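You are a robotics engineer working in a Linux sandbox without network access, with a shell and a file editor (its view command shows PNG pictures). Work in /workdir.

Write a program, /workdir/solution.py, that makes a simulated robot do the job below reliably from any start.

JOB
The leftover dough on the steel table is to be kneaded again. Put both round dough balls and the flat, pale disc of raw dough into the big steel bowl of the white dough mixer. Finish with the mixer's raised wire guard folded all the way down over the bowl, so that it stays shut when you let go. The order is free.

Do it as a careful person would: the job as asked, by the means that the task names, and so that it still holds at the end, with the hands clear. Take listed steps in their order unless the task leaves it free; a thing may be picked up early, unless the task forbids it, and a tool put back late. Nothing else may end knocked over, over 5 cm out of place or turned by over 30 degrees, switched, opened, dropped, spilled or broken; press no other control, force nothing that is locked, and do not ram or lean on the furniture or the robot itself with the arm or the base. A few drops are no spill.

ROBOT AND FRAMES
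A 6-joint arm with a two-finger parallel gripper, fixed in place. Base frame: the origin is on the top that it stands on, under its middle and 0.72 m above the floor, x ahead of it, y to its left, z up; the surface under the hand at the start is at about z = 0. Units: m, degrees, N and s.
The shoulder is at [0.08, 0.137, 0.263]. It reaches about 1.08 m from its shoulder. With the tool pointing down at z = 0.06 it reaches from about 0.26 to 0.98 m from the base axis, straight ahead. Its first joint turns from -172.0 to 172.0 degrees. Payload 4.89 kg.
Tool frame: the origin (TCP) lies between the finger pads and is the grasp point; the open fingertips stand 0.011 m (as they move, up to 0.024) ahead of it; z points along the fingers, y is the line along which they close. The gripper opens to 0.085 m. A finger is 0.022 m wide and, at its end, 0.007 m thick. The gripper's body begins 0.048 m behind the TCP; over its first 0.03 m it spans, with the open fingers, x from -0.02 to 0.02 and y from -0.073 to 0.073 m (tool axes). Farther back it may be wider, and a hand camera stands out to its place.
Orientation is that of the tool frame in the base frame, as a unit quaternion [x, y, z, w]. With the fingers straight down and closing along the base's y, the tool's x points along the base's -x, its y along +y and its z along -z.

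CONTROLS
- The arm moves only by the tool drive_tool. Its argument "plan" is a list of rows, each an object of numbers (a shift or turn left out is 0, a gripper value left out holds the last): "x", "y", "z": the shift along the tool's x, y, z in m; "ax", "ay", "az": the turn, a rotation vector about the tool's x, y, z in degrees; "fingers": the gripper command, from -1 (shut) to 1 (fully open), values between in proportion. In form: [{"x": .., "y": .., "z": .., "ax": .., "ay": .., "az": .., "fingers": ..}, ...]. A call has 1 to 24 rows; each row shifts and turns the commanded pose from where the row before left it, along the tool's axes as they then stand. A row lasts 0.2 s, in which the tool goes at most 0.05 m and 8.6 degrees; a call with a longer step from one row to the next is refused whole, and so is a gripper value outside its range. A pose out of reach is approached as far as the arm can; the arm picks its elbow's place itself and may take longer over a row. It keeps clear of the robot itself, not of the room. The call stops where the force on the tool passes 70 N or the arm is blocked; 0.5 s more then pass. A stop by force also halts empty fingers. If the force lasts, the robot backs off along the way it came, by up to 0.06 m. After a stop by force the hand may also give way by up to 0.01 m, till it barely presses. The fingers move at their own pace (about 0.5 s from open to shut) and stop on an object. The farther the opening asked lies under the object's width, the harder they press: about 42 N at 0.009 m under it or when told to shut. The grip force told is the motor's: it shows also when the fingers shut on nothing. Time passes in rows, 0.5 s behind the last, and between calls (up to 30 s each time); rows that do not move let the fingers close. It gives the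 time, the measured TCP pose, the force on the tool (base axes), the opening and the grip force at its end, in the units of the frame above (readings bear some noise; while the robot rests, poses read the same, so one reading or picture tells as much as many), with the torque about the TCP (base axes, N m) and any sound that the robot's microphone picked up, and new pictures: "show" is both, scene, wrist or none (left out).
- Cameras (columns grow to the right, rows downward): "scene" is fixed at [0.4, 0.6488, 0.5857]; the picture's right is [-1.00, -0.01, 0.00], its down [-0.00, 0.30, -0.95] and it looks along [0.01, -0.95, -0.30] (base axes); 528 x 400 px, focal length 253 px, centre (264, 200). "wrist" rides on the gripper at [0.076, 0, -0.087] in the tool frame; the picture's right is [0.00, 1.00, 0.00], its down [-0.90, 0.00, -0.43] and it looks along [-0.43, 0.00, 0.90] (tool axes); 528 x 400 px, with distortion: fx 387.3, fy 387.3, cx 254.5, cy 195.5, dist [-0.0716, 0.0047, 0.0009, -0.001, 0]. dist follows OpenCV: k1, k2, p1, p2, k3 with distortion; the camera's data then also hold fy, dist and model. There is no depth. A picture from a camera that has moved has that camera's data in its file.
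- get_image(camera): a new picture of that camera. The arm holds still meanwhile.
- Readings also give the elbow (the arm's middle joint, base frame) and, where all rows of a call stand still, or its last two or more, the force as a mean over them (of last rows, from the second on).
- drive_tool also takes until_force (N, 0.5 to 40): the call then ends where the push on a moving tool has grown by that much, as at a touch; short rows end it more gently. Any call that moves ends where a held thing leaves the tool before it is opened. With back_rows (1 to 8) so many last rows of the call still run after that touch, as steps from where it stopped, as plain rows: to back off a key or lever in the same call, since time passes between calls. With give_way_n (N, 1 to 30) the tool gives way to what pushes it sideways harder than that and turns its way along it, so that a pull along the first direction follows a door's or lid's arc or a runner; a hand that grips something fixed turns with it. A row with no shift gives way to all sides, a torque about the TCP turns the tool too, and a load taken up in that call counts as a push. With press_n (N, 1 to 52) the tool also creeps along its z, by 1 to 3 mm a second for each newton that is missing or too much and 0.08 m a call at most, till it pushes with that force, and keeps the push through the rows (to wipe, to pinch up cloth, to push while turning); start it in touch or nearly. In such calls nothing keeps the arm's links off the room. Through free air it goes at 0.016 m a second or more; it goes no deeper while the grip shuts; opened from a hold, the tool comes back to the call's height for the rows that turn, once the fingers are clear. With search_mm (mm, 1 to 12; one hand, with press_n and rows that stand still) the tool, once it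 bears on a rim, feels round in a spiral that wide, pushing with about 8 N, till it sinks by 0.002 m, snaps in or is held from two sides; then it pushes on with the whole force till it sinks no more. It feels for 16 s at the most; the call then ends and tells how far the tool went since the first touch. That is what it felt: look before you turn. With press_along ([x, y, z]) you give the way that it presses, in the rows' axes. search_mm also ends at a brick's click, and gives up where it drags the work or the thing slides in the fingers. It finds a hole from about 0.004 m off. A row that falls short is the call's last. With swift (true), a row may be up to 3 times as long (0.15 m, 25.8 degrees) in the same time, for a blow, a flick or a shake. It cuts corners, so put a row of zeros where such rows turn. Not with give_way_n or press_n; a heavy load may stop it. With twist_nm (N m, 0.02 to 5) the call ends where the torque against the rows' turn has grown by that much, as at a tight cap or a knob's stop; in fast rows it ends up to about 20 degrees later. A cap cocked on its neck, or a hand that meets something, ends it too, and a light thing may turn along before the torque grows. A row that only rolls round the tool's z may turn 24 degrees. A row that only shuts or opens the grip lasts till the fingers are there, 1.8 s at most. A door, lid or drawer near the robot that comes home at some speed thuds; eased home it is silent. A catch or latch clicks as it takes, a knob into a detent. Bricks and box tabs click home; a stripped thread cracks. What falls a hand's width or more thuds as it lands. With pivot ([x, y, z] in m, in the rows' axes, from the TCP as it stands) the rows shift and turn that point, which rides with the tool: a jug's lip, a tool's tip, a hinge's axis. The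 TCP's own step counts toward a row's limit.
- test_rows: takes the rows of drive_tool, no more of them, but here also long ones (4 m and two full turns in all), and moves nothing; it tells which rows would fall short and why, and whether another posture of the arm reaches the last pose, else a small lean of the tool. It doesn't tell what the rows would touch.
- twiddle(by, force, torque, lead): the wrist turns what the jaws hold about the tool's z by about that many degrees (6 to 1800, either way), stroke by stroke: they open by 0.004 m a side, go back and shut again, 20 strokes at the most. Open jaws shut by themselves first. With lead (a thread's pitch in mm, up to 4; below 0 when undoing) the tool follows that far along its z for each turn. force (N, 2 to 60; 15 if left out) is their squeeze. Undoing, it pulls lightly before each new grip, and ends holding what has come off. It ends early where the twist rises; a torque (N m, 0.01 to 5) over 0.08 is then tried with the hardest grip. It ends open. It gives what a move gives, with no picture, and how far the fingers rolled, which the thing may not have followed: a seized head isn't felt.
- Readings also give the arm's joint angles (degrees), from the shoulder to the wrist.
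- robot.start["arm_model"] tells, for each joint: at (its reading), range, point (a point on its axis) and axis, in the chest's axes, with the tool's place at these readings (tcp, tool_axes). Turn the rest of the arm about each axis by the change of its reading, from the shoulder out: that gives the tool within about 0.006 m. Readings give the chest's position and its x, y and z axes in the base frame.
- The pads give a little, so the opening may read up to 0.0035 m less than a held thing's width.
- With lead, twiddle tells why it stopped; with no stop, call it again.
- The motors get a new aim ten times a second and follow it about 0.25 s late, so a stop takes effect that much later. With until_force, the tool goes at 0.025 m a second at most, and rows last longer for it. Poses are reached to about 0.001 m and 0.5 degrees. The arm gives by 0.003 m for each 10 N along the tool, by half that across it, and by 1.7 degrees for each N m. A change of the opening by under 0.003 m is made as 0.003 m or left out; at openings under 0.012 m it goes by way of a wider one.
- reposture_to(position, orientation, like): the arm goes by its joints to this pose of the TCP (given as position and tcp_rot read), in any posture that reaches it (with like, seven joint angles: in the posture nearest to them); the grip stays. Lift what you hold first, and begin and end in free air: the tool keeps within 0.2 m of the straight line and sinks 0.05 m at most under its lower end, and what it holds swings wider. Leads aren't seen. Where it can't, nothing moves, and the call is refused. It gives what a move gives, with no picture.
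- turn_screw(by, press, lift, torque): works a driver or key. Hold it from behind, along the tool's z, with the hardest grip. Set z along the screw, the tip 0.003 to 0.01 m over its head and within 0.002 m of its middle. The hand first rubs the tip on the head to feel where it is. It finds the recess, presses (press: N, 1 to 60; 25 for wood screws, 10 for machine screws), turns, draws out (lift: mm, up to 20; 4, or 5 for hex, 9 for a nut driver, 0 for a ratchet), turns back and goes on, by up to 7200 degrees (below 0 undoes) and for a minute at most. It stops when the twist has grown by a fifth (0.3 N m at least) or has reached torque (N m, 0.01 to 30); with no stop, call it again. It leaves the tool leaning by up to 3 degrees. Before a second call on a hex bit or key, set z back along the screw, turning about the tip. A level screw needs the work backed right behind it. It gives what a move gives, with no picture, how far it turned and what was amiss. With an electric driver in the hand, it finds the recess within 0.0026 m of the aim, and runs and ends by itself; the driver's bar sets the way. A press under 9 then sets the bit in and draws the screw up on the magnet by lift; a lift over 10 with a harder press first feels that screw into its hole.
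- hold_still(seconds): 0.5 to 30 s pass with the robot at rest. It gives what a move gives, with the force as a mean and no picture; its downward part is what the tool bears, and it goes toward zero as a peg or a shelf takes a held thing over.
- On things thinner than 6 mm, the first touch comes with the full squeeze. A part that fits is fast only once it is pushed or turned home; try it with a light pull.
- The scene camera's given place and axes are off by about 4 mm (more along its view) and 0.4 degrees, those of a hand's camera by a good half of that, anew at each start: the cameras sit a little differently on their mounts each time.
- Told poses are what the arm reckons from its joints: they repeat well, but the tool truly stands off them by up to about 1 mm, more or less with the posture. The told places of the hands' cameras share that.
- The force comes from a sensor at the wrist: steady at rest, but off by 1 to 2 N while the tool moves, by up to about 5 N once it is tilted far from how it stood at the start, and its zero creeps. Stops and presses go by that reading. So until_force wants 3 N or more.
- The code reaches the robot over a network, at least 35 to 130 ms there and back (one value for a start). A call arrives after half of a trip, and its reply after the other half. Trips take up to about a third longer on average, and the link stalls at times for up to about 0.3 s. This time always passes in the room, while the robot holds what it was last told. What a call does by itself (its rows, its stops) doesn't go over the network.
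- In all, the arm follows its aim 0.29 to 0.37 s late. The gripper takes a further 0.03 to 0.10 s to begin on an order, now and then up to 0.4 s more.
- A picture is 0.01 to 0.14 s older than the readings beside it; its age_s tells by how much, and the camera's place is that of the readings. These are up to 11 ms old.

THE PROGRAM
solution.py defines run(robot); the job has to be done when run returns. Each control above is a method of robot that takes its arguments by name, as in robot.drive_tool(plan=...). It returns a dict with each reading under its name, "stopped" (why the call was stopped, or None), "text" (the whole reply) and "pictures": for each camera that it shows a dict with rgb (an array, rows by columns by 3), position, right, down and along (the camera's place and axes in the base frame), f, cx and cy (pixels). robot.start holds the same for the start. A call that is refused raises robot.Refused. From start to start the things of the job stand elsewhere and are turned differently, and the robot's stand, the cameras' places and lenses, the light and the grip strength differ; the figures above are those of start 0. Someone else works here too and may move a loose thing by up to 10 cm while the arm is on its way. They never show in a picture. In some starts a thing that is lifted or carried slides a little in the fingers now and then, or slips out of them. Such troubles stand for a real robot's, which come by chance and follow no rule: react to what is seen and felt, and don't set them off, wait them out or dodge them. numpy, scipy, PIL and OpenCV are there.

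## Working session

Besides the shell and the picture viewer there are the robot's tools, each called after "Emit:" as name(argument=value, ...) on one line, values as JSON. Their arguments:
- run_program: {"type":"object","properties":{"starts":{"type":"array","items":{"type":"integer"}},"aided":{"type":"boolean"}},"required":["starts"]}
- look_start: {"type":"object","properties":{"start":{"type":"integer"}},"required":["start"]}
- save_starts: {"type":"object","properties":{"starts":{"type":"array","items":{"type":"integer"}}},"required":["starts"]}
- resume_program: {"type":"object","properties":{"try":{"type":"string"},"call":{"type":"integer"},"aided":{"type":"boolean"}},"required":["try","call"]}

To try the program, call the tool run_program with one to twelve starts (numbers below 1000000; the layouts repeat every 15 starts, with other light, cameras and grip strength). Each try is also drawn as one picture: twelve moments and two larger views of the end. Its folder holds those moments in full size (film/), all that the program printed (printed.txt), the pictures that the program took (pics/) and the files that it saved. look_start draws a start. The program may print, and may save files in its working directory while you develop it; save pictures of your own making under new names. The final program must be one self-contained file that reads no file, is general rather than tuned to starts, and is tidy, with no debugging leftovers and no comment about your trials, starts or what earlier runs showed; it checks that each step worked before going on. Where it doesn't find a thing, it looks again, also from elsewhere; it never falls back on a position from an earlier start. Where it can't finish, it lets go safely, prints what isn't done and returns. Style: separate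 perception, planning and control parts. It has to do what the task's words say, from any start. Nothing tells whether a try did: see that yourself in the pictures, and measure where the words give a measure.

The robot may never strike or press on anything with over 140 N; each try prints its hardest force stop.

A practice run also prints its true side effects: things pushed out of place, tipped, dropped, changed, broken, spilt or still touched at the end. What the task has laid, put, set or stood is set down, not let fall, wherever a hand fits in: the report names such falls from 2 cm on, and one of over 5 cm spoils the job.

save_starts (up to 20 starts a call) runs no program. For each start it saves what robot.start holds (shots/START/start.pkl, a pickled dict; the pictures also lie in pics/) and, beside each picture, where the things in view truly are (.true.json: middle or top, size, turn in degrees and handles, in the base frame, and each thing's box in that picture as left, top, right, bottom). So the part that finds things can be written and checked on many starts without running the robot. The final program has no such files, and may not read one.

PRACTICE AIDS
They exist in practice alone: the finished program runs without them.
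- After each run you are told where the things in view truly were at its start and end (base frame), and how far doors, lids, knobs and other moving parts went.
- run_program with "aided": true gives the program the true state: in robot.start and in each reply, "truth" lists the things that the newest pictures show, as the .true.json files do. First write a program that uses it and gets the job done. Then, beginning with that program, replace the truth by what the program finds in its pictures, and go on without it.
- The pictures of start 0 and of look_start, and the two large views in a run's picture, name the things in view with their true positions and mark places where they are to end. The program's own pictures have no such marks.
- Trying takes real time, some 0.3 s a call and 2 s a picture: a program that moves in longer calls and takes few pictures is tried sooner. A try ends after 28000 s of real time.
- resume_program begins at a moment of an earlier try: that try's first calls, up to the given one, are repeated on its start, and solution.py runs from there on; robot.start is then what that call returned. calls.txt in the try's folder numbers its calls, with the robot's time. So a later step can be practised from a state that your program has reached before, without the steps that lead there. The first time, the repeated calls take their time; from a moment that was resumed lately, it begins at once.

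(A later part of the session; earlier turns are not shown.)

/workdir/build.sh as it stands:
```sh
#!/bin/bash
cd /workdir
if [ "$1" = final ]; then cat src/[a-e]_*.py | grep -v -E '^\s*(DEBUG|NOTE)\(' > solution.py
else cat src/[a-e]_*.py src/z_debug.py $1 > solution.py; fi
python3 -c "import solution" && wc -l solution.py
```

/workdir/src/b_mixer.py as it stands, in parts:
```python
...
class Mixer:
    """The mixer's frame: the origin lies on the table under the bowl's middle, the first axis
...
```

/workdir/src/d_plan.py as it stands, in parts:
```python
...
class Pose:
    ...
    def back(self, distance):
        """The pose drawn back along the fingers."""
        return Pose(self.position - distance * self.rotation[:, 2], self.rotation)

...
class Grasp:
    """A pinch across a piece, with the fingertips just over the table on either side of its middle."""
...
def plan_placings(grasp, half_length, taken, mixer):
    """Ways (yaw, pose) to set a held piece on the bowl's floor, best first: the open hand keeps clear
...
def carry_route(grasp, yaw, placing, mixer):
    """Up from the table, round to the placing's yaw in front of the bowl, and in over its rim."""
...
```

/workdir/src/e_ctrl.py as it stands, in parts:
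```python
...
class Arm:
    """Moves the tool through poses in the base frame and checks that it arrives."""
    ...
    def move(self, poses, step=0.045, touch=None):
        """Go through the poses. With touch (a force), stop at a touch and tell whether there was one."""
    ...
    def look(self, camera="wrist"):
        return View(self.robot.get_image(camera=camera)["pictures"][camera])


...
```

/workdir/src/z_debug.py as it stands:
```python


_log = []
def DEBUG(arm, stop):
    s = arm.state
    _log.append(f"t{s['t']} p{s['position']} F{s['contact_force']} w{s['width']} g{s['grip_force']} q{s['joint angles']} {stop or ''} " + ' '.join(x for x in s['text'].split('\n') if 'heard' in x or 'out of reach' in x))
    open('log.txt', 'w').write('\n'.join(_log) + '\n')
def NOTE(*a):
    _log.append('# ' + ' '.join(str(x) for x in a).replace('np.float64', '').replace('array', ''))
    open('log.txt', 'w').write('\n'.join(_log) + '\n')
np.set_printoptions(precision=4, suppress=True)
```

```bash
cd /workdir && ls runs | tail -20; ls runs/016_start106 runs/016_start106/*/ | head -80; cat runs/016_start106/log.txt | cut -c1-210
```

```text
012_start5
012_start7
012_start9
013_start12
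013_start27
014_start27
015_start0
015_start12
016_start101
016_start102
016_start103
016_start104
016_start105
016_start106
016_start107
016_start108
016_start109
016_start110
016_start111
016_start112
runs/016_start106:
calls.txt
film
film.png
log.txt
pics
printed.txt
solution.py

runs/016_start106/film/:
00_0s.png
01_11s.png
02_30s.png
03_41s.png
04_54s.png
05_72s.png
06_83s.png
07_102s.png
08_116s.png
09_130s.png
10_158s.png
11_176s.png

runs/016_start106/pics/:
000_scene.json
000_scene.png
000_wrist.json
000_wrist.png
003_wrist.json
003_wrist.png
007_wrist.json
007_wrist.png
011_wrist.json
011_wrist.png
014_wrist.json
014_wrist.png
017_wrist.json
017_wrist.png
021_wrist.json
021_wrist.png
027_wrist.json
027_wrist.png
031_wrist.json
031_wrist.png
035_wrist.json
035_wrist.png
045_wrist.json
045_wrist.png
048_wrist.json
048_wrist.png
052_wrist.json
052_wrist.png
055_wrist.json
055_wrist.png
059_wrist.json
059_wrist.png
063_wrist.json
063_wrist.png
073_wrist.json
073_wrist.png
077_wrist.json
077_wrist.png
080_wrist.json
080_wrist.png
083_wrist.json
083_wrist.png
087_wrist.json
087_wrist.png
095_wrist.json
095_wrist.png
098_wrist.json
098_wrist.png
102_wrist.json
102_wrist.png
105_wrist.json
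105_wrist.png
109_wrist.json
109_wrist.png
113_wrist.json
113_wrist.png
t4.5 p[0.2344, -0.2976, 0.4995] F[0.1, -0.3, 0.0] w0.0852 g0.1 q[-78.8, -38.8, 0.0, 119.0, 109.7, 94.9, 9.2]  
# mixer Mixer(x=(0.2438707581333413), y=(-0.758913278403055), facing=(88.84513071676061)) 0.40771935505267015
t7.3 p[0.2504, -0.4985, 0.6599] F[0.1, -0.1, -0.1] w0.0852 g0.0 q[-82.1, -1.6, 0.0, 66.7, 85.0, 93.4, 8.6]  
# mixer Mixer(x=(0.24224770940087847), y=(-0.7590500204116386), facing=(90.20195387991942)) 0.3962984410436263
t10.6 p[0.2399, -0.3285, 0.4803] F[0.3, 0.3, -0.1] w0.0852 g0.0 q[-83.6, -7.2, 0.0, 88.7, 61.7, 88.0, 5.9]  
# search [(([ 0.172, -0.371,  0.012]), (0.048), 76)]
t12.6 p[0.1717, -0.3713, 0.3002] F[-0.1, -0.2, -0.1] w0.0852 g0.0 q[-93.7, -14.2, 0.0, 123.8, 109.2, 89.7, -4.0]  
# again [ 0.171 -0.371  0.012] 0.047 75
t15.2 p[0.169, -0.372, 0.1097] F[0.1, 0.1, -0.1] w0.0852 g0.1 q[-93.8, 7.5, 0.0, 140.7, 148.6, 90.1, -4.1]  
# again [ 0.171 -0.368  0.012] 0.047 73
# Grasp(middle=([ 0.1699, -0.3684,  0.0015]), width=(0.09601702741599874), yaw=(90.20195387991942), lean=0)
t16.4 p[0.1877, -0.3679, 0.0773] F[0.2, 0.4, -0.6] w0.0852 g0.0 q[-87.2, 14.9, 0.0, 140.1, 154.7, 95.9, 2.6]  
t19.5 p[0.1818, -0.3678, 0.0176] F[0.1, 0.3, 0.8] w0.0852 g0.6 q[-87.8, 26.9, 0.0, 141.2, 167.9, 96.3, 2.0]  
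t21.7 p[0.1636, -0.3689, 0.0269] F[2.0, 0.6, 1.4] w0.0452 g3.2 q[-91.0, 24.6, 0.0, 142.1, 166.6, 95.6, -1.3]  
t22.9 p[0.1629, -0.3688, 0.0264] F[0.0, 0.2, -0.3] w0.058 g0.3 q[-91.1, 24.8, 0.0, 142.1, 166.9, 95.6, -1.4]  
t24.2 p[0.1657, -0.3685, 0.0507] F[0.6, 0.3, -0.7] w0.058 g0.0 q[-90.7, 19.6, 0.0, 141.8, 161.4, 95.6, -1.0]  
t25.3 p[0.1697, -0.3687, 0.1105] F[0.3, 0.3, -0.3] w0.0852 g0.0 q[-93.6, 7.2, 0.0, 140.7, 147.7, 90.4, -3.5]  
# again [ 0.158 -0.37   0.012] 0.037 70
# Grasp(middle=([ 0.1529, -0.3698,  0.0015]), width=(0.0740206888319751), yaw=(90.20195387991942), lean=0)
t26.7 p[0.1536, -0.3702, 0.0722] F[0.5, 0.4, -0.1] w0.0852 g0.1 q[-96.6, 14.1, 0.0, 142.9, 157.0, 89.6, -7.0]  
t29.8 p[0.1522, -0.3698, 0.0127] F[-0.1, 0.0, 0.1] w0.0852 g0.0 q[-96.5, 27.1, 0.0, 143.6, 170.8, 90.2, -6.4]  
t34.0 p[0.1526, -0.3699, 0.025] F[0.1, 0.2, 0.0] w0.0313 g3.9 q[-96.5, 24.3, 0.0, 143.6, 168.0, 90.0, -6.9]  
t35.5 p[0.1529, -0.3697, 0.1048] F[0.0, 0.1, -1.4] w0.0308 g2.2 q[-96.5, 7.7, 0.0, 141.7, 149.4, 90.0, -6.8]  
# place 150.20195387991942 [0.01   0.08   0.0631] [ 0.  0. -1.]
t41.1 p[0.2505, -0.6792, 0.097] F[-0.3, 0.3, -1.1] w0.0304 g1.1 q[-85.2, 41.8, 0.0, 86.1, 127.8, 90.1, -55.1]  
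t43.2 p[0.2523, -0.6796, 0.0646] F[-0.4, -0.2, 1.9] w0.0304 g1.9 q[-85.1, 44.7, 0.0, 86.6, 131.4, 90.1, -55.5]  
t44.5 p[0.2523, -0.6792, 0.0634] F[0.1, 0.1, 0.0] w0.0848 g0.1 q[-85.1, 44.8, 0.0, 86.7, 131.4, 90.1, -55.5]  
t46.0 p[0.2524, -0.6791, 0.0989] F[0.0, 0.1, -0.5] w0.0848 g0.1 q[-85.1, 41.7, 0.0, 85.9, 127.7, 90.1, -55.5]  
t47.8 p[0.2517, -0.6804, 0.2698] F[0.4, 0.6, -0.5] w0.0848 g0.0 q[-85.3, 31.2, 0.0, 75.7, 106.5, 89.8, -55.2]  
t50.1 p[0.2408, -0.5991, 0.33] F[0.5, -0.2, -0.2] w0.0848 g0.1 q[-85.4, 16.0, 0.0, 89.8, 110.0, 90.4, 4.5]  
# bowl 0.0 63.879999999999995
t52.3 p[0.2392, -0.3294, 0.481] F[0.4, 0.4, 0.1] w0.0848 g0.0 q[-83.8, -7.1, 0.0, 88.7, 61.7, 88.0, 5.4]  
# search [(([ 0.326, -0.403,  0.025]), (0.027), 25), (([ 0.359, -0.243,  0.025]), (0.026), 24)]
t54.3 p[0.3257, -0.4017, 0.3001] F[0.4, 0.2, -0.1] w0.0848 g0.1 q[-72.7, 0.0, 0.0, 111.7, 111.4, 89.9, 17.1]  
# again [ 0.326 -0.403  0.025] 0.027 26
t56.9 p[0.3267, -0.4043, 0.1092] F[0.1, 0.3, 0.2] w0.0848 g0.1 q[-72.7, 18.1, 0.0, 125.6, 144.0, 89.9, 17.1]  
# again [ 0.326 -0.403  0.025] 0.028 29
# Grasp(middle=([ 0.326 , -0.4028,  0.004 ]), width=(0.052083364749831565), yaw=(90.20195387991942), lean=0)
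t58.1 p[0.3261, -0.4031, 0.0754] F[-0.3, 0.5, 0.1] w0.0848 g0.0 q[-72.7, 22.8, 0.0, 126.8, 149.7, 89.9, 17.1]  
t61.4 p[0.3262, -0.403, 0.0161] F[0.1, -0.1, -0.2] w0.0848 g0.1 q[-72.7, 31.8, 0.0, 127.4, 159.4, 89.9, 17.1]  
t65.4 p[0.3257, -0.4026, 0.0276] F[-0.2, 0.4, 0.1] w0.0316 g3.6 q[-72.6, 30.0, 0.0, 127.0, 156.6, 90.3, 17.3]  
t67.0 p[0.3258, -0.4022, 0.1076] F[-0.3, 0.5, -1.3] w0.0313 g2.0 q[-72.8, 18.2, 0.0, 125.9, 144.2, 89.8, 17.0]  
# place 75.20195387991942 [-0.06    0.03    0.0686] [ 0.0006 -0.1736 -0.9848]
t72.4 p[0.1828, -0.7242, 0.1034] F[0.0, -0.4, -0.8] w0.0308 g2.2 q[-91.0, 41.9, 0.0, 88.7, 140.7, 89.8, 13.6]  
t74.7 p[0.1825, -0.7294, 0.0689] F[0.3, 0.2, -0.8] w0.0308 g1.8 q[-91.0, 45.5, 0.0, 88.2, 143.9, 89.8, 13.6]  
t76.0 p[0.1825, -0.7295, 0.0687] F[0.2, 0.3, 0.1] w0.0852 g0.1 q[-91.0, 45.5, 0.0, 88.3, 143.9, 89.8, 13.6]  
t77.5 p[0.1826, -0.7231, 0.103] F[-0.1, 0.1, -0.5] w0.0852 g0.1 q[-91.0, 41.8, 0.0, 89.0, 141.0, 89.8, 13.6]  
t79.2 p[0.1822, -0.6939, 0.27] F[-0.2, -0.5, -0.4] w0.0852 g0.0 q[-91.0, 26.6, 0.0, 86.1, 122.6, 90.0, 14.1]  
t80.6 p[0.2407, -0.5996, 0.3302] F[0.2, 0.0, -0.3] w0.0852 g0.1 q[-85.4, 16.0, 0.0, 89.8, 110.0, 90.3, 4.5]  
# bowl 63.879999999999995 90.85
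t82.8 p[0.2391, -0.3297, 0.4812] F[0.3, 0.0, -0.1] w0.0852 g0.0 q[-84.0, -7.1, 0.0, 88.6, 61.5, 87.7, 5.1]  
# search [(([ 0.359, -0.243,  0.025]), (0.027), 24)]
t85.0 p[0.3577, -0.2419, 0.3002] F[-0.1, 0.3, 0.3] w0.0852 g0.1 q[-59.5, -14.9, 0.0, 124.5, 109.4, 90.1, 30.1]  
# again [ 0.361 -0.242  0.025] 0.028 26
t87.7 p[0.3614, -0.2424, 0.1095] F[0.0, 0.2, 0.2] w0.0852 g0.1 q[-59.1, 7.5, 0.0, 140.5, 147.9, 90.0, 31.0]  
# again [ 0.36  -0.241  0.025] 0.029 29
# Grasp(middle=([ 0.3602, -0.2407,  0.004 ]), width=(0.05488440921835598), yaw=(90.20195387991942), lean=0)
t88.9 p[0.3607, -0.2405, 0.075] F[0.0, 0.4, 0.1] w0.0852 g0.1 q[-59.0, 13.9, 0.0, 142.1, 155.9, 90.0, 31.0]  
t92.0 p[0.3602, -0.2405, 0.0153] F[0.1, 0.0, 0.3] w0.0852 g0.0 q[-59.3, 26.6, 0.0, 143.3, 170.1, 89.7, 30.4]  
t97.0 p[0.3604, -0.2406, 0.0279] F[0.0, 0.0, -0.7] w0.0328 g2.9 q[-58.9, 23.9, 0.0, 143.1, 167.2, 90.2, 30.7]  
t98.8 p[0.3603, -0.2405, 0.1073] F[0.0, 0.1, -0.2] w0.0325 g0.1 q[-59.1, 7.7, 0.0, 141.0, 148.7, 90.0, 30.6] stopped in row 4: the held thing left the tool; the commanded pose is now the measured one 
t100.1 p[0.3603, -0.2404, 0.1071] F[-0.3, 0.2, 0.0] w0.0852 g0.0 q[-59.1, 7.7, 0.0, 141.0, 148.7, 90.0, 30.6]  
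t102.2 p[0.3601, -0.2403, 0.2704] F[-0.4, 0.0, -0.7] w0.0852 g0.1 q[-59.1, -13.0, 0.0, 127.8, 114.9, 90.0, 30.6]  
t104.8 p[0.2411, -0.5997, 0.3297] F[-0.2, 0.3, 0.0] w0.0852 g0.1 q[-85.4, 16.3, 0.0, 89.3, 109.3, 90.2, 4.2]  
# bowl 90.85 91.32
t107.1 p[0.2427, -0.3281, 0.4792] F[0.4, 0.6, -0.1] w0.0852 g0.1 q[-83.3, -7.5, 0.0, 89.2, 62.5, 87.8, 6.2]  
# search [(([ 0.36 , -0.243,  0.025]), (0.02), 22)]
t109.3 p[0.3595, -0.2415, 0.2997] F[-0.3, -0.3, 0.0] w0.0852 g0.1 q[-59.1, -14.5, 0.0, 124.1, 109.2, 90.2, 30.7]  
# again [ 0.361 -0.242  0.025] 0.02 23
t111.7 p[0.3623, -0.2418, 0.1101] F[0.2, 0.2, -0.2] w0.0852 g0.0 q[-59.2, 7.4, 0.0, 140.4, 147.6, 89.7, 30.6]  
# again [ 0.361 -0.241  0.025] 0.021 26
# Grasp(middle=([ 0.3603, -0.2414,  0.004 ]), width=(0.037244914588880976), yaw=(90.20195387991942), lean=0)
t112.9 p[0.3604, -0.2418, 0.0757] F[-0.1, 0.1, 0.0] w0.0852 g0.0 q[-59.0, 13.9, 0.0, 142.2, 156.3, 90.3, 30.8]  
t116.2 p[0.3604, -0.2415, 0.0156] F[-0.1, 0.5, -0.4] w0.0852 g0.2 q[-59.3, 26.5, 0.0, 142.9, 169.3, 89.8, 30.5]  
t121.6 p[0.3606, -0.2417, 0.0294] F[-0.3, 0.4, 1.9] w0.018 g14.8 q[-59.3, 23.5, 0.0, 143.0, 166.5, 89.8, 30.5]  
t123.1 p[0.36, -0.2411, 0.1073] F[0.0, 0.0, -1.4] w0.0228 g3.5 q[-59.0, 7.7, 0.0, 140.8, 148.5, 90.3, 30.8]  
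# place 180.20195387991942 [0.09   0.03   0.0692] [ 0.0006 -0.1736 -0.9848]
t129.0 p[0.3329, -0.6992, 0.2368] F[-0.3, 0.2, -0.9] w0.0224 g2.4 q[-78.3, 34.4, 0.0, 78.9, 123.2, 92.0, -78.5]  
t130.5 p[0.3337, -0.7225, 0.1032] F[-0.2, -0.3, -1.1] w0.0224 g2.6 q[-78.6, 46.2, 0.0, 80.2, 136.3, 92.0, -78.9]  
t132.6 p[0.3318, -0.7287, 0.07] F[-0.2, 0.1, -0.6] w0.0224 g2.9 q[-78.9, 49.5, 0.0, 79.7, 139.2, 91.8, -79.6]  
t133.9 p[0.3318, -0.7287, 0.07] F[-0.3, -0.1, 0.2] w0.0852 g0.1 q[-78.9, 49.5, 0.0, 79.7, 139.2, 91.8, -79.6]  
t135.4 p[0.3323, -0.7229, 0.1039] F[0.1, -0.1, -0.3] w0.0852 g0.1 q[-78.8, 46.1, 0.0, 80.3, 136.4, 91.8, -79.5]  
t137.2 p[0.3316, -0.6936, 0.2696] F[-0.2, 0.0, -0.2] w0.0852 g0.1 q[-78.3, 32.1, 0.0, 77.5, 119.2, 92.1, -78.5]  
t140.1 p[0.2418, -0.5991, 0.3304] F[0.0, 0.3, -0.6] w0.0852 g0.1 q[-85.4, 16.2, 0.0, 89.6, 109.6, 90.1, 4.6]  
# bowl 91.32 126.86999999999999
t142.3 p[0.241, -0.3787, 0.5192] F[-0.2, -0.7, 0.0] w0.0852 g0.1 q[-78.9, -30.6, 0.0, 119.0, 128.2, 97.0, 8.3]  
t144.1 p[0.2413, -0.4995, 0.6602] F[-0.4, 0.0, -0.3] w0.0852 g0.0 q[-83.5, -1.7, 0.0, 66.6, 84.3, 92.5, 5.9]  
t147.1 p[0.2642, -0.7064, 0.7774] F[0.4, -0.5, -0.2] w0.0852 g0.2 q[-83.0, 28.5, 0.0, 19.7, 88.0, 94.2, -84.9]  
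# mixer Mixer(x=(0.24022057015485515), y=(-0.7578025326796172), facing=(90.20615362279324)) 0.31582936805898676 134.5
t149.7 p[0.2625, -0.7465, 0.729] F[-0.4, -0.4, 0.1] w0.0304 g0.1 q[-83.5, 28.9, 0.0, 27.8, 96.6, 94.2, -84.8]  
t152.4 p[0.2634, -0.7762, 0.6934] F[-0.1, -0.6, 0.0] w0.0304 g0.0 q[-83.8, 30.7, 0.0, 31.0, 101.6, 93.6, -85.4]  
t157.9 p[0.2615, -0.4899, 0.4093] F[1.6, -0.3, -2.8] w0.0308 g1.5 q[-77.1, -4.4, 0.0, 134.8, 192.4, 101.2, -84.1]  
t160.8 p[0.2621, -0.5432, 0.2403] F[0.4, -1.3, -1.4] w0.0308 g1.3 q[-78.4, 36.2, 0.0, 134.3, 242.4, 100.7, -86.4]  
t162.4 p[0.262, -0.5485, 0.2343] F[0.2, 0.8, -3.2] w0.0313 g2.2 q[-78.5, 37.9, 0.0, 133.3, 243.7, 100.7, -86.6] stopped in row 5: the force on the tool changed by as much as was asked; the commanded pose now li
t165.7 p[0.2621, -0.5266, 0.2423] F[0.6, -1.1, 0.7] w0.0304 g0.1 q[-77.8, 36.2, 0.0, 136.5, 245.4, 101.4, -86.2]  heard: thud
t167.8 p[0.2614, -0.5633, 0.2523] F[0.0, -0.6, 0.8] w0.0 g27.2 q[-79.0, 36.0, 0.0, 131.5, 241.0, 100.4, -87.1]  
t170.5 p[0.2624, -0.5629, 0.2314] F[0.2, -1.4, 1.4] w0.0 g27.0 q[-78.9, 40.4, 0.0, 130.8, 245.6, 100.5, -87.1] stopped in row 10: the force on the tool changed by as much as was asked; the commanded pose now li
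# press -0.00035637355816994787
t172.4 p[0.2619, -0.5349, 0.27] F[0.2, -2.0, 0.4] w0.0 g26.5 q[-78.0, 31.7, 0.0, 135.6, 240.7, 101.3, -86.9]  
t176.1 p[0.2388, -0.3785, 0.3604] F[-0.2, -0.8, -0.3] w0.0852 g0.0 q[-78.9, -24.9, 0.0, 143.2, 162.5, 97.4, 7.9]  
# guard 0.600000000000001 0.6609417290673488
```

```bash
cd /workdir && cat runs/016_start106/calls.txt | cut -c1-200 | head -90; cat mont.py
```

```text
1 1.4 s test_rows
2 4.5 s drive_tool
3 4.6 s get_image
4 5.4 s test_rows
5 7.3 s drive_tool
6 7.4 s get_image
7 8.6 s test_rows
8 10.6 s drive_tool
9 10.6 s get_image
10 10.9 s test_rows
11 12.6 s drive_tool
12 12.7 s get_image
13 12.9 s test_rows
14 15.2 s drive_tool
15 15.3 s get_image
16 16.4 s drive_tool
17 19.5 s drive_tool
18 19.6 s get_image
19 21.7 s drive_tool
20 22.9 s drive_tool
21 24.2 s drive_tool
22 25.3 s drive_tool
23 25.4 s get_image
24 26.7 s drive_tool
25 29.8 s drive_tool
26 29.9 s get_image
27 34.0 s drive_tool
28 35.5 s drive_tool
29 35.5 s get_image
30 35.8 s test_rows
31 41.1 s drive_tool
32 43.2 s drive_tool
33 44.5 s drive_tool
34 46.0 s drive_tool
35 47.8 s drive_tool
36 50.1 s drive_tool
37 50.1 s get_image
38 50.2 s test_rows
39 52.3 s drive_tool
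40 52.4 s get_image
41 52.6 s test_rows
42 54.3 s drive_tool
43 54.4 s get_image
44 54.6 s test_rows
45 56.9 s drive_tool
46 57.0 s get_image
47 58.1 s drive_tool
48 61.4 s drive_tool
49 61.5 s get_image
50 65.4 s drive_tool
51 67.0 s drive_tool
52 67.0 s get_image
53 67.3 s test_rows
54 72.4 s drive_tool
55 74.7 s drive_tool
56 76.0 s drive_tool
57 77.5 s drive_tool
58 79.2 s drive_tool
59 80.6 s drive_tool
60 80.6 s get_image
61 80.7 s test_rows
62 82.8 s drive_tool
63 82.9 s get_image
64 83.1 s test_rows
65 85.0 s drive_tool
66 85.2 s get_image
67 85.4 s test_rows
68 87.7 s drive_tool
69 87.8 s get_image
70 88.9 s drive_tool
71 92.0 s drive_tool
72 92.1 s get_image
73 97.0 s drive_tool
74 98.8 s drive_tool
75 100.1 s drive_tool
76 102.2 s drive_tool
77 104.8 s drive_tool
78 104.9 s get_image
79 105.0 s test_rows
80 107.1 s drive_tool
81 107.2 s get_image
82 107.4 s test_rows
83 109.3 s drive_tool
84 109.4 s get_image
85 109.6 s test_rows
86 111.7 s drive_tool
87 111.8 s get_image
88 112.9 s drive_tool
89 116.2 s drive_tool
90 116.3 s get_image
import sys,glob,cv2,numpy as np,os
def mont(files,out,cols=3,s=1.0):
    ims=[]
    for f in files:
        m=cv2.imread(f)
        if m.shape[:2]!=(400,528): m=cv2.resize(m,(528,400),interpolation=cv2.INTER_AREA)
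        if s!=1: m=cv2.resize(m,None,fx=s,fy=s,interpolation=cv2.INTER_AREA if s<1 else cv2.INTER_CUBIC)
        cv2.putText(m,os.path.basename(f)[:-4],(3,14),0,0.45,(0,255,255),1);ims.append(m)
    while len(ims)%cols: ims.append(ims[0]*0)
    cv2.imwrite(out,np.vstack([np.hstack(ims[i:i+cols]) for i in range(0,len(ims),cols)]))
if __name__=='__main__':
    mont(sys.argv[4:],sys.argv[1],int(sys.argv[2]),float(sys.argv[3]))
```

```bash
cd /workdir && cat > x1.py <<'EOF'

def run(robot):
    s = robot.start
    print(s["text"])
    for cam in ("wrist", "scene"):
        r = robot.get_image(camera=cam)
        print([ (t) for t in r.get("truth", []) if 'dough' in str(t) ])
    r = robot.hold_still(seconds=1)
    print(r["text"])
    r = robot.get_image(camera="wrist")
EOF
./build.sh x1.py; grep -n -B3 -A6 "left the tool" runs/016_start1{02,10}/log.txt | cut -c1-230; grep heard runs/016_start*/log.txt | cut -c1-200
```

```text
889 solution.py
runs/016_start102/log.txt-22-t34.5 p[0.154, -0.3683, 0.0251] F[-0.1, 0.0, 0.9] w0.0332 g4.2 q[-96.1, 24.3, 0.0, 143.7, 167.9, 90.4, -6.3]  
runs/016_start102/log.txt-23-t36.0 p[0.1543, -0.3688, 0.1054] F[-0.2, 0.9, -0.5] w0.0324 g1.7 q[-96.1, 7.6, 0.0, 141.6, 149.2, 90.3, -6.3]  
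runs/016_start102/log.txt-24-# place 150.14242693180188 [0.01   0.08   0.0631] [ 0.  0. -1.]
runs/016_start102/log.txt:25:t41.6 p[0.2515, -0.6779, 0.0978] F[0.2, 0.4, 0.3] w0.0316 g0.0 q[-85.2, 41.6, 0.0, 86.2, 127.8, 89.9, -55.2] stopped in row 23: the held thing left the tool; the commanded pose is now the measured one 
runs/016_start102/log.txt-26-t43.0 p[0.2515, -0.6779, 0.0976] F[0.3, 0.4, 0.2] w0.0853 g0.1 q[-85.2, 41.6, 0.0, 86.3, 127.9, 89.9, -55.2]  
runs/016_start102/log.txt-27-t45.1 p[0.2517, -0.6784, 0.2697] F[0.4, 0.5, -0.4] w0.0853 g0.1 q[-85.2, 30.8, 0.0, 76.5, 107.3, 89.9, -55.2]  
runs/016_start102/log.txt-28-t47.5 p[0.2411, -0.5974, 0.3304] F[0.4, 1.3, 0.0] w0.0853 g0.0 q[-85.3, 15.9, 0.0, 90.0, 109.9, 90.5, 4.4]  
runs/016_start102/log.txt-29-# bowl 0.0 62.029999999999994
runs/016_start102/log.txt-30-t49.8 p[0.2417, -0.3289, 0.4808] F[-0.1, -0.5, -0.1] w0.0853 g0.1 q[-83.6, -7.1, 0.0, 88.7, 61.8, 87.6, 6.0]  
runs/016_start102/log.txt-31-# search [(([ 0.325, -0.402,  0.025]), (0.027), 25), (([ 0.358, -0.243,  0.025]), (0.026), 24)]
--
runs/016_start110/log.txt-22-t37.4 p[0.1517, -0.3687, 0.0252] F[0.2, 0.2, 0.9] w0.0336 g2.8 q[-96.8, 24.1, 0.0, 143.8, 167.8, 89.8, -7.2]  
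runs/016_start110/log.txt-23-t39.0 p[0.1516, -0.3683, 0.1057] F[-0.2, 0.1, -0.9] w0.0331 g2.2 q[-96.5, 7.4, 0.0, 141.9, 149.4, 90.3, -6.9]  
runs/016_start110/log.txt-24-# place 150.3356942494079 [0.01   0.08   0.0631] [ 0.  0. -1.]
runs/016_start110/log.txt:25:t44.8 p[0.2484, -0.6766, 0.099] F[0.3, 0.0, 0.1] w0.0319 g0.0 q[-85.5, 41.3, 0.0, 86.8, 128.2, 89.9, -55.8] stopped in row 23: the held thing left the tool; the commanded pose is now the measured one 
runs/016_start110/log.txt-26-t46.2 p[0.2484, -0.6766, 0.0989] F[0.3, 0.0, 0.5] w0.0852 g0.1 q[-85.5, 41.3, 0.0, 86.8, 128.3, 89.9, -55.8]  
runs/016_start110/log.txt-27-t48.4 p[0.2486, -0.6765, 0.2693] F[1.0, 0.7, 0.2] w0.0852 g0.1 q[-85.5, 30.4, 0.0, 77.2, 107.8, 89.9, -55.8]  
runs/016_start110/log.txt-28-t50.8 p[0.237, -0.5971, 0.33] F[0.5, 0.9, -0.7] w0.0852 g0.1 q[-85.7, 15.7, 0.0, 90.3, 110.0, 90.5, 4.2]  
runs/016_start110/log.txt-29-# bowl 0.0 62.949999999999996
runs/016_start110/log.txt-30-t53.3 p[0.2351, -0.3266, 0.4805] F[0.0, -1.0, 0.9] w0.0852 g0.1 q[-84.3, -7.9, 0.0, 89.4, 61.9, 88.2, 5.0]  
runs/016_start110/log.txt-31-# search [(([ 0.325, -0.401,  0.025]), (0.027), 26), (([ 0.358, -0.241,  0.025]), (0.027), 24)]
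runs/016_start101/log.txt:t143.0 p[0.2627, -0.4928, 0.2413] F[0.4, -0.7, 0.6] w0.0305 g0.1 q[-76.0, 35.1, 0.0, 140.8, 247.7, 103.5, -85.6]  heard: thud
runs/016_start105/log.txt:t132.4 p[0.2681, -0.5434, 0.2405] F[2.2, 0.6, -2.7] w0.0304 g0.0 q[-76.6, 36.2, 0.0, 133.4, 241.1, 103.7, -85.5]  heard: thud
runs/016_start106/log.txt:t165.7 p[0.2621, -0.5266, 0.2423] F[0.6, -1.1, 0.7] w0.0304 g0.1 q[-77.8, 36.2, 0.0, 136.5, 245.4, 101.4, -86.2]  heard: thud
runs/016_start107/log.txt:t138.9 p[0.2671, -0.5429, 0.241] F[-2.1, -0.7, -0.7] w0.03 g0.0 q[-76.9, 36.2, 0.0, 133.6, 241.5, 103.2, -85.7]  heard: thud
runs/016_start108/log.txt:t139.2 p[0.264, -0.5567, 0.2248] F[-0.5, 0.1, -0.8] w0.0303 g0.0 q[-78.2, 40.9, 0.0, 131.4, 246.0, 101.4, -86.5] stopped in row 10: the force on the tool changed by as much a
```

Emit:
resume_program(try="016_start106", call=74, aided=true)

```text
start 106: the program ran to its end; ended at 101 s after 4 calls; force stops 0; side effects: none; picture: runs/017_start106/film.png
truly, at the start (base frame, m): masa ball middle [0.326, -0.402, 0.022]; masa ball middle [0.359, -0.242, 0.02]; raw arepa middle [0.17, -0.369, 0.007]; mixer guard middle [0.237, -0.752, 0.518], turned to 134.5 degrees (shut 0.0, open 134.0)
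truly, at the end (base frame, m): masa ball middle [0.36, -0.242, 0.021]; mixer guard middle [0.237, -0.752, 0.518], turned to 134.5 degrees (shut 0.0, open 134.0); flour scoop middle [0.493, -0.065, 0.021], turned 7.0 degrees; silicone spatula middle [0.633, -0.08, 0.007], turned -90.0 degrees; head lock lever middle [0.496, -0.526, 0.227], turned to 0.0 degrees (shut 0.0, open 90.0); kitchen scale middle [0.433, 0.1, 0.009], turned -90.0 degrees; feed tray middle [0.631, -0.447, 0.383], turned -90.0 degrees
truly, parts that move: mixer guard turns from 0 (shut) to 134 (open) degrees: 134.5 at the start, 134.5 to 134.5 on the way, 134.5 at the end; head lock lever turns from 0 (shut) to 90 (open) degrees: 0 at the start, 0 to 0 on the way, 0 at the end; mixer bowl turns from 0 (shut) to 360 (open) degrees: 0 at the start, 0 to 0 on the way, 0 at the end; dough spiral turns from 0 (shut) to 360 (open) degrees: 0 at the start, 0 to 0 on the way, 0 at the end
t: 98.8
position: [0.3603, -0.2405, 0.1072]
tcp_rot: [0.705, 0.71, 0.0, 0.0]
contact_force: [0.0, 0.1, -0.2]
ft_torque: [-0.02, 0.0, -0.01]
width: 0.0325
grip_force: 0.1
joint angles: [-59.1, 7.7, 0.0, 141.0, 148.7, 90.0, 30.6]
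elbow: [0.0952, -0.045, 0.6841]
joints allow a turn about the tool's z of: [140.0, -200.0]
chest position: [0.0, 0.0, 0.263]
chest axes: [[1.0, 0.0, 0.0], [0.0, 1.0, 0.0], [0.0, 0.0, 1.0]]
stopped in row 4: the held thing left the tool; the commanded pose is now the measured one
[]
[]
t: 100.5
position: [0.3603, -0.2404, 0.107]
tcp_rot: [0.705, 0.71, 0.0, 0.0]
contact_force: [-0.3, 0.1, -0.3]
mean force: [-0.08, 0.25, -0.35]
ft_torque: [-0.01, -0.05, 0.0]
width: 0.0325
grip_force: 0.0
joint angles: [-59.1, 7.7, 0.0, 141.0, 148.7, 90.0, 30.6]
elbow: [0.0952, -0.045, 0.6841]
chest position: [0.0, 0.0, 0.263]
chest axes: [[1.0, 0.0, 0.0], [0.0, 1.0, 0.0], [0.0, 0.0, 1.0]]
```

```bash
cd /workdir && ls runs/017_start106/pics; python3 mont.py v/a.png 3 1 runs/016_start106/pics/07{3,7}_wrist.png runs/017_start106/pics/*.png; grep -n -B4 -A3 heard runs/016_start1{01,05,07,08}/log.txt | cut -c1-250
```

```text
092_wrist.json
092_wrist.png
093_scene.json
093_scene.png
095_wrist.json
095_wrist.png
runs/016_start101/log.txt-74-# mixer Mixer(x=(0.23998103349793776), y=(-0.7075473229252378), facing=(89.73274141809024)) 0.3029506355928197 134.5
runs/016_start101/log.txt-75-t131.8 p[0.2621, -0.6966, 0.729] F[0.2, -0.4, 0.6] w0.0305 g0.1 q[-83.0, 19.0, 0.0, 42.9, 102.0, 94.5, -84.0]  
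runs/016_start101/log.txt-76-t134.6 p[0.2623, -0.7258, 0.6926] F[-0.1, 0.1, 0.8] w0.0305 g0.1 q[-83.1, 20.9, 0.0, 46.1, 107.2, 94.7, -84.5]  
runs/016_start101/log.txt-77-t140.1 p[0.2635, -0.4396, 0.409] F[0.3, -0.1, -2.6] w0.0307 g1.7 q[-73.8, -10.7, 0.0, 139.8, 190.4, 104.7, -82.5]  
runs/016_start101/log.txt:78:t143.0 p[0.2627, -0.4928, 0.2413] F[0.4, -0.7, 0.6] w0.0305 g0.1 q[-76.0, 35.1, 0.0, 140.8, 247.7, 103.5, -85.6]  heard: thud
runs/016_start101/log.txt-79-t145.8 p[0.263, -0.5079, 0.2244] F[0.7, -0.6, 0.7] w0.0305 g0.0 q[-76.5, 39.9, 0.0, 138.1, 251.0, 103.3, -86.2] stopped in row 11: the force on the tool changed by as much as was asked; the commanded pose now lies on the 
runs/016_start101/log.txt-80-t149.1 p[0.2634, -0.4849, 0.2311] F[0.7, -1.5, -0.4] w0.0305 g0.1 q[-75.3, 38.4, 0.0, 141.1, 252.5, 104.3, -85.8]  
runs/016_start101/log.txt-81-t151.5 p[0.2629, -0.5138, 0.2521] F[0.7, -0.4, 0.1] w0.0 g21.6 q[-76.7, 35.2, 0.0, 137.9, 247.1, 103.0, -86.1]  
--
runs/016_start105/log.txt-74-# mixer Mixer(x=(0.2409535588862253), y=(-0.7571580087529672), facing=(88.9596311441754)) 0.2892906248109054 134.5
runs/016_start105/log.txt-75-t121.3 p[0.2639, -0.7467, 0.7282] F[1.7, 0.2, -1.8] w0.0304 g0.1 q[-83.1, 29.1, 0.0, 27.6, 96.6, 95.1, -84.1]  
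runs/016_start105/log.txt-76-t124.0 p[0.2631, -0.7758, 0.6941] F[1.4, 0.3, -1.4] w0.0304 g0.1 q[-83.5, 31.0, 0.0, 30.4, 101.1, 94.8, -83.9]  
runs/016_start105/log.txt-77-t129.5 p[0.2689, -0.4899, 0.4091] F[3.3, 0.9, -5.8] w0.0308 g1.8 q[-75.0, -3.3, 0.0, 133.9, 192.3, 104.1, -82.4]  
runs/016_start105/log.txt:78:t132.4 p[0.2681, -0.5434, 0.2405] F[2.2, 0.6, -2.7] w0.0304 g0.0 q[-76.6, 36.2, 0.0, 133.4, 241.1, 103.7, -85.5]  heard: thud
runs/016_start105/log.txt-79-t135.0 p[0.2668, -0.5569, 0.2255] F[1.7, 1.1, -3.3] w0.0304 g0.2 q[-77.2, 40.6, 0.0, 130.9, 244.7, 103.2, -86.0] stopped in row 10: the force on the tool changed by as much as was asked; the commanded pose now lies on the
runs/016_start105/log.txt-80-t138.2 p[0.2668, -0.5343, 0.2323] F[2.2, 0.6, -3.0] w0.0304 g0.0 q[-76.4, 38.9, 0.0, 134.1, 246.2, 104.0, -85.8]  
runs/016_start105/log.txt-81-t140.7 p[0.2668, -0.5632, 0.2514] F[2.3, 1.3, -3.1] w0.0 g28.8 q[-77.4, 36.7, 0.0, 130.6, 241.0, 103.0, -86.0]  
--
runs/016_start107/log.txt-74-# mixer Mixer(x=(0.24199796316057018), y=(-0.7569321881493367), facing=(89.3709745027653)) 0.2988582676883812 134.5
runs/016_start107/log.txt-75-t127.5 p[0.2652, -0.7462, 0.7285] F[-1.5, 0.1, 0.1] w0.03 g0.0 q[-83.2, 29.1, 0.0, 27.6, 96.5, 94.5, -84.0]  
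runs/016_start107/log.txt-76-t130.3 p[0.2635, -0.7755, 0.6939] F[-1.9, 0.4, -0.4] w0.03 g0.1 q[-83.5, 30.7, 0.0, 31.0, 101.6, 94.7, -84.6]  
runs/016_start107/log.txt-77-t135.9 p[0.2678, -0.4897, 0.4099] F[-1.7, -0.3, -3.7] w0.0304 g1.4 q[-75.5, -3.8, 0.0, 134.1, 191.9, 103.1, -82.8]  
runs/016_start107/log.txt:78:t138.9 p[0.2671, -0.5429, 0.241] F[-2.1, -0.7, -0.7] w0.03 g0.0 q[-76.9, 36.2, 0.0, 133.6, 241.5, 103.2, -85.7]  heard: thud
runs/016_start107/log.txt-79-t141.7 p[0.267, -0.5571, 0.2243] F[-1.9, -0.3, 0.0] w0.03 g0.0 q[-77.5, 41.1, 0.0, 130.9, 245.5, 102.5, -86.5] stopped in row 11: the force on the tool changed by as much as was asked; the commanded pose now lies on the r
runs/016_start107/log.txt-80-t144.9 p[0.2672, -0.5349, 0.2308] F[-2.4, -1.3, -1.2] w0.03 g0.0 q[-76.7, 39.5, 0.0, 134.1, 247.1, 103.4, -86.3]  
runs/016_start107/log.txt-81-t147.5 p[0.2665, -0.5621, 0.2524] F[-2.2, -0.5, -0.6] w0.0 g29.1 q[-77.8, 36.2, 0.0, 131.0, 240.8, 102.1, -86.1]  
--
runs/016_start108/log.txt-75-t125.4 p[0.2625, -0.7455, 0.7291] F[-0.6, -0.1, -0.5] w0.0303 g0.1 q[-83.3, 29.1, 0.0, 27.3, 96.0, 94.8, -84.2]  
runs/016_start108/log.txt-76-t128.1 p[0.2636, -0.7748, 0.6936] F[-0.2, -0.5, -0.5] w0.0303 g0.1 q[-83.6, 30.8, 0.0, 30.6, 101.0, 94.2, -84.9]  
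runs/016_start108/log.txt-77-t133.6 p[0.2656, -0.4915, 0.4071] F[-0.7, 0.0, -3.9] w0.0309 g0.7 q[-75.8, -3.0, 0.0, 134.4, 193.8, 103.2, -83.0]  
runs/016_start108/log.txt-78-t136.6 p[0.2657, -0.5465, 0.2387] F[0.1, 0.1, -3.5] w0.0309 g0.9 q[-77.4, 36.9, 0.0, 133.2, 242.1, 102.6, -85.9]  
runs/016_start108/log.txt:79:t139.2 p[0.264, -0.5567, 0.2248] F[-0.5, 0.1, -0.8] w0.0303 g0.0 q[-78.2, 40.9, 0.0, 131.4, 246.0, 101.4, -86.5] stopped in row 10: the force on the tool changed by as much as was asked; the commanded pose now lies on the
runs/016_start108/log.txt-80-t142.5 p[0.2645, -0.5344, 0.2309] F[-1.2, -1.2, -1.0] w0.0303 g0.0 q[-77.4, 39.4, 0.0, 134.6, 247.6, 102.2, -86.3]  
runs/016_start108/log.txt-81-t144.8 p[0.2641, -0.5615, 0.2518] F[-0.7, 0.6, -1.3] w0.0 g19.7 q[-78.0, 36.4, 0.0, 131.2, 241.2, 102.1, -86.3]  
runs/016_start108/log.txt-82-t147.4 p[0.2638, -0.5618, 0.232] F[-0.8, -0.9, 0.7] w0.0 g19.8 q[-78.1, 40.1, 0.0, 130.7, 244.8, 102.0, -86.5] stopped in row 10: the force on the tool changed by as much as was asked; the commanded pose now lies on the r
```

View /workdir/v/a.png

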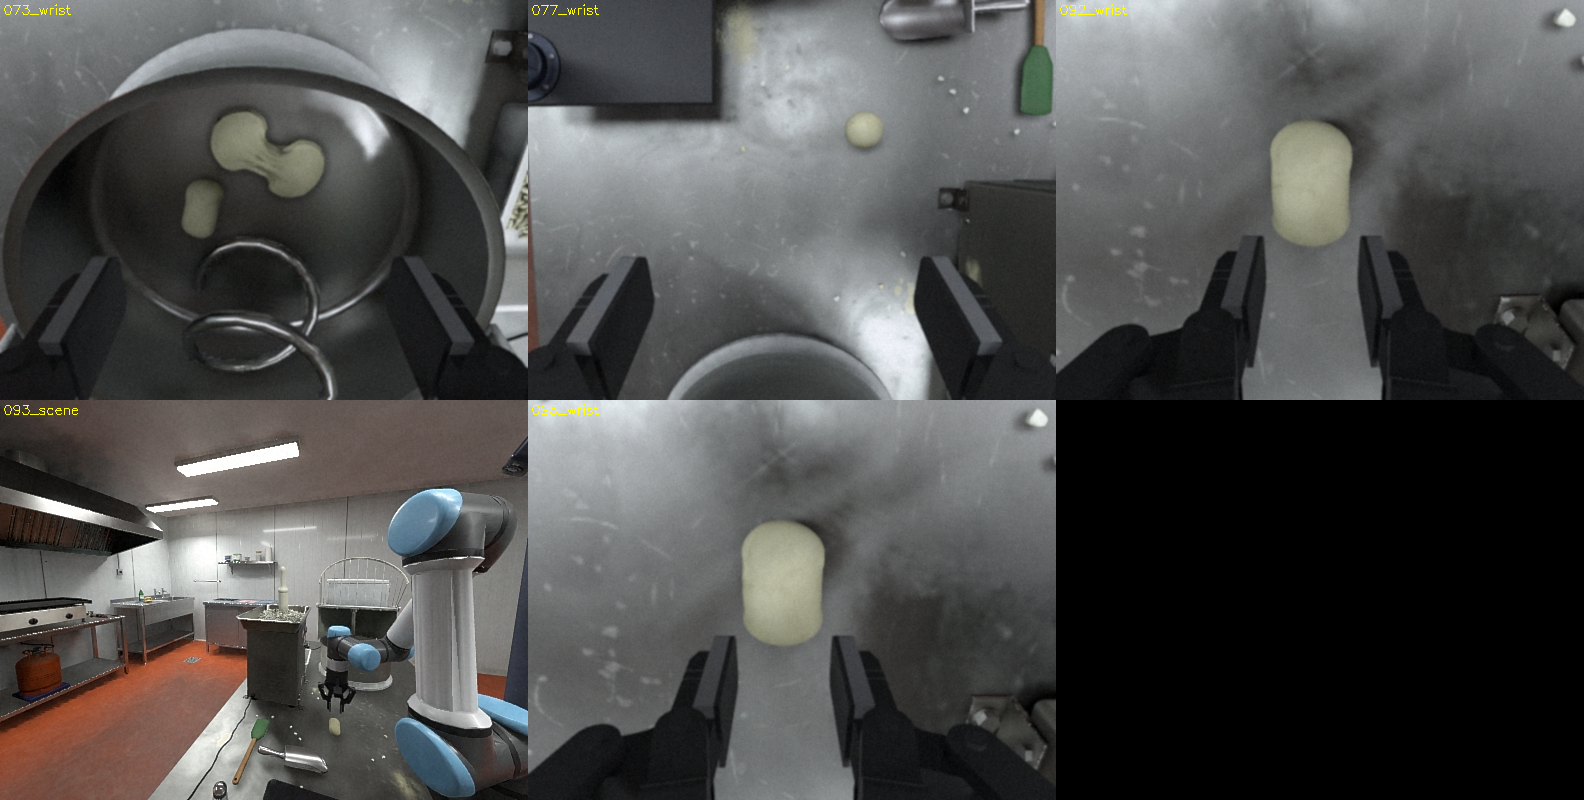

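```bash
cd /workdir && sed -n 25,36p runs/016_start102/calls.txt; for s in 101 102 103 104 105 106 107 108 109 110 111 112; do echo -n "$s: "; grep -A2 -B2 "^# place" runs/016_start$s/log.txt | grep -v '^#' | grep -v '^--' | sed -E 's/.*F\[[^]]*, ([-0-9.]+)\] w([0-9.]+) g([0-9.]+).*/\2:\3/' | tr '\n' ' '; echo; done
cat > x1.py <<'EOF'

def run(robot):
    arm = Arm(robot)
    mixer = Mixer(0.24, -0.758, 90.1)
    p = arm.pose
    grasp = Grasp(np.array([p.position[0], p.position[1], 0.0015]), 0.074, 90.14, 0)
    yaw, placing = plan_placings(grasp, 0.028, np.zeros((0,3)), mixer)[0]
    route = carry_route(grasp, yaw, placing, mixer)
    arm.look()
    for q in route + [placing.back(0.1), placing.back(0.035)]:
        try:
            arm.move([q], step=0.035)
        except Trouble as t:
            print(t)
        print(arm.state['t'], arm.state['position'], arm.state['width'], arm.state['grip_force'], arm.state['stopped'])
        r = robot.get_image(camera='wrist')
        print([ (t) for t in r.get("truth", []) if 'arepa' in str(t) ])
EOF
./build.sh x1.py
```

```text
25 31.0 s drive_tool
26 31.1 s get_image
27 34.5 s drive_tool
28 36.0 s drive_tool
29 36.1 s get_image
30 36.4 s test_rows
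31 41.6 s drive_tool
32 43.0 s drive_tool
33 45.1 s drive_tool
34 47.5 s drive_tool
35 47.6 s get_image
36 47.7 s test_rows
101: 0.0312:3.3 0.0307:1.4 0.0307:1.5 0.0307:1.3 0.0328:2.8 0.0325:1.9 0.0325:1.3 0.0325:1.5 0.0305:6.2 0.0295:3.1 0.0293:2.2 0.0293:1.5 
102: 0.0332:4.2 0.0324:1.7 0.0316:0.0 0.0853:0.1 0.0332:5.2 0.032:2.7 0.032:1.9 0.032:1.8 0.0332:5.0 0.0324:2.4 0.032:1.6 0.032:1.7 
103: 0.0319:4.1 0.0316:2.1 0.0312:0.5 0.0316:2.4 0.0329:4.8 0.0319:2.5 0.0316:1.2 0.0316:1.4 0.0329:3.5 0.0324:2.1 0.0324:1.2 0.0324:1.6 
104: 0.0316:3.9 0.0312:2.1 0.0307:0.7 0.0312:2.5 0.0329:2.6 0.0324:2.3 0.0324:2.0 0.0324:1.9 0.0319:4.4 0.0316:2.6 0.0316:1.2 0.0316:1.7 
105: 0.0328:4.5 0.032:2.3 0.032:1.0 0.032:2.0 0.0324:5.0 0.032:2.4 0.0316:1.5 0.0316:1.8 0.0328:5.1 0.0324:2.1 0.032:1.9 0.032:0.7 
106: 0.0313:3.9 0.0308:2.2 0.0304:1.1 0.0304:1.9 0.0316:3.6 0.0313:2.0 0.0308:2.2 0.0308:1.8 0.018:14.8 0.0228:3.5 0.0224:2.4 0.0224:2.6 
107: 0.0328:4.8 0.032:1.4 0.0316:1.0 0.032:1.9 0.0328:4.4 0.032:2.6 0.032:1.3 0.032:1.5 0.0332:5.2 0.0324:2.0 0.032:1.5 0.032:1.9 
108: 0.0309:3.7 0.0303:2.1 0.03:1.2 0.03:1.1 0.0327:1.2 0.0303:2.4 0.0303:1.6 0.0303:1.7 0.03:4.4 0.0297:2.9 0.0291:1.8 0.0291:0.9 
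109: 0.03:2.0 0.0296:1.3 0.0296:0.7 0.0296:1.3 0.0328:3.1 0.0324:1.7 0.0324:2.1 0.0324:2.0 0.0328:2.7 0.0324:1.5 0.0324:1.5 0.0324:2.0 
110: 0.0336:2.8 0.0331:2.2 0.0319:0.0 0.0852:0.1 0.0341:4.6 0.0329:2.8 0.0324:1.8 0.0324:1.7 0.0341:4.6 0.0329:2.1 0.0324:1.9 0.0324:1.9 
111: 0.0309:5.1 0.03:2.1 0.0296:1.3 0.03:2.5 0.0328:2.4 0.0323:2.0 0.0323:1.8 0.0323:1.4 0.0323:2.2 0.0323:1.8 0.0319:1.5 0.0319:1.2 
112: 0.0305:2.6 0.03:1.7 0.03:1.3 0.03:1.7 0.0325:1.9 0.0325:1.8 0.032:1.9 0.032:1.3 0.0307:5.4 0.03:2.6 0.0295:1.9 0.0295:2.1 
896 solution.py
```

Emit:
resume_program(try="016_start102", call=29, aided=true)

```text
start 102: the program ran to its end; ended at 46 s after 13 calls; force stops 0; side effects: none; picture: runs/018_start102/film.png
truly, at the start (base frame, m): masa ball middle [0.326, -0.402, 0.022]; masa ball middle [0.359, -0.242, 0.02]; raw arepa middle [0.17, -0.369, 0.007]; mixer guard middle [0.237, -0.752, 0.518], turned to 134.5 degrees (shut 0.0, open 134.0)
truly, at the end (base frame, m): masa ball middle [0.326, -0.402, 0.022]; mixer bowl top [0.24, -0.759, 0.036], turned -90.0 degrees; masa ball middle [0.359, -0.242, 0.02]; raw arepa middle [0.229, -0.503, 0.009]; mixer guard middle [0.237, -0.752, 0.518], turned to 134.5 degrees (shut 0.0, open 134.0); mixer bowl middle [0.24, -0.759, 0.083], turned to 0.0 degrees (shut 0.0, open 360.0); dough spiral middle [0.243, -0.849, 0.188], turned to 0.0 degrees (shut 0.0, open 360.0); head lock lever middle [0.496, -0.526, 0.227], turned to 0.0 degrees (shut 0.0, open 90.0); masa tub middle [0.629, -0.739, 0.043], turned -90.0 degrees
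truly, parts that move: mixer guard turns from 0 (shut) to 134 (open) degrees: 134.5 at the start, 134.5 to 134.5 on the way, 134.5 at the end; head lock lever turns from 0 (shut) to 90 (open) degrees: 0 at the start, 0 to 0 on the way, 0 at the end; mixer bowl turns from 0 (shut) to 360 (open) degrees: 0 at the start, 0 to 0 on the way, 0 at the end; dough spiral turns from 0 (shut) to 360 (open) degrees: 0 at the start, 0 to 0 on the way, 0 at the end; mixer bowl turns from 0 (shut) to 360 (open) degrees: 0 at the start, 0 to 0 on the way, 0 at the end
38.1 [0.1545, -0.3693, 0.2704] 0.032 1.4 None
[{'name': 'raw arepa', 'centre': [0.157, -0.37, 0.239], 'corners': [[0.188, -0.41, 0.229], [0.188, -0.331, 0.234], [0.127, -0.331, 0.23], [0.13, -0.413, 0.227]], 'top_z': 0.265}]
39.7 [0.1988, -0.4378, 0.2691] 0.032 0.8 None
[{'name': 'raw arepa', 'centre': [0.201, -0.437, 0.236], 'corners': [[0.248, -0.454, 0.225], [0.208, -0.388, 0.23], [0.157, -0.418, 0.229], [0.193, -0.484, 0.223]], 'top_z': 0.263}]
41.4 [0.2451, -0.5084, 0.2704] 0.0316 0.2 None
[{'name': 'raw arepa', 'centre': [0.239, -0.505, 0.108], 'corners': [[0.283, -0.494, 0.083], [0.209, -0.462, 0.113], [0.188, -0.506, 0.117], [0.253, -0.549, 0.092]], 'top_z': 0.133}]
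the piece slipped out of the fingers
42.3 [0.2456, -0.5344, 0.2699] 0.0316 0.0 stopped in row 1: the held thing left the tool; the commanded pose is now the measured one
[{'name': 'raw arepa', 'centre': [0.229, -0.503, 0.01], 'corners': [[0.287, -0.504, 0.005], [0.196, -0.457, 0.005], [0.173, -0.501, 0.005], [0.264, -0.55, 0.005]], 'top_z': 0.028}]
44.3 [0.2496, -0.6774, 0.1626] 0.0316 0.1 None
[{'name': 'raw arepa', 'centre': [0.229, -0.503, 0.009], 'corners': [[0.287, -0.504, 0.005], [0.196, -0.457, 0.005], [0.173, -0.501, 0.005], [0.264, -0.55, 0.005]], 'top_z': 0.026}]
45.6 [0.2495, -0.6788, 0.0984] 0.0316 0.1 None
[{'name': 'raw arepa', 'centre': [0.229, -0.503, 0.009], 'corners': [[0.287, -0.504, 0.005], [0.196, -0.457, 0.005], [0.173, -0.501, 0.005], [0.264, -0.55, 0.005]], 'top_z': 0.026}]
```

```bash
cd /workdir && ls runs/018_start102/pics; python3 mont.py v/a.png 3 1 runs/016_start102/pics/035_wrist.png runs/018_start102/pics/*.png
```

```text
036_wrist.json
036_wrist.png
037_wrist.json
037_wrist.png
039_wrist.json
039_wrist.png
042_wrist.json
042_wrist.png
044_wrist.json
044_wrist.png
046_wrist.json
046_wrist.png
048_wrist.json
048_wrist.png
051_wrist.json
051_wrist.png
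```

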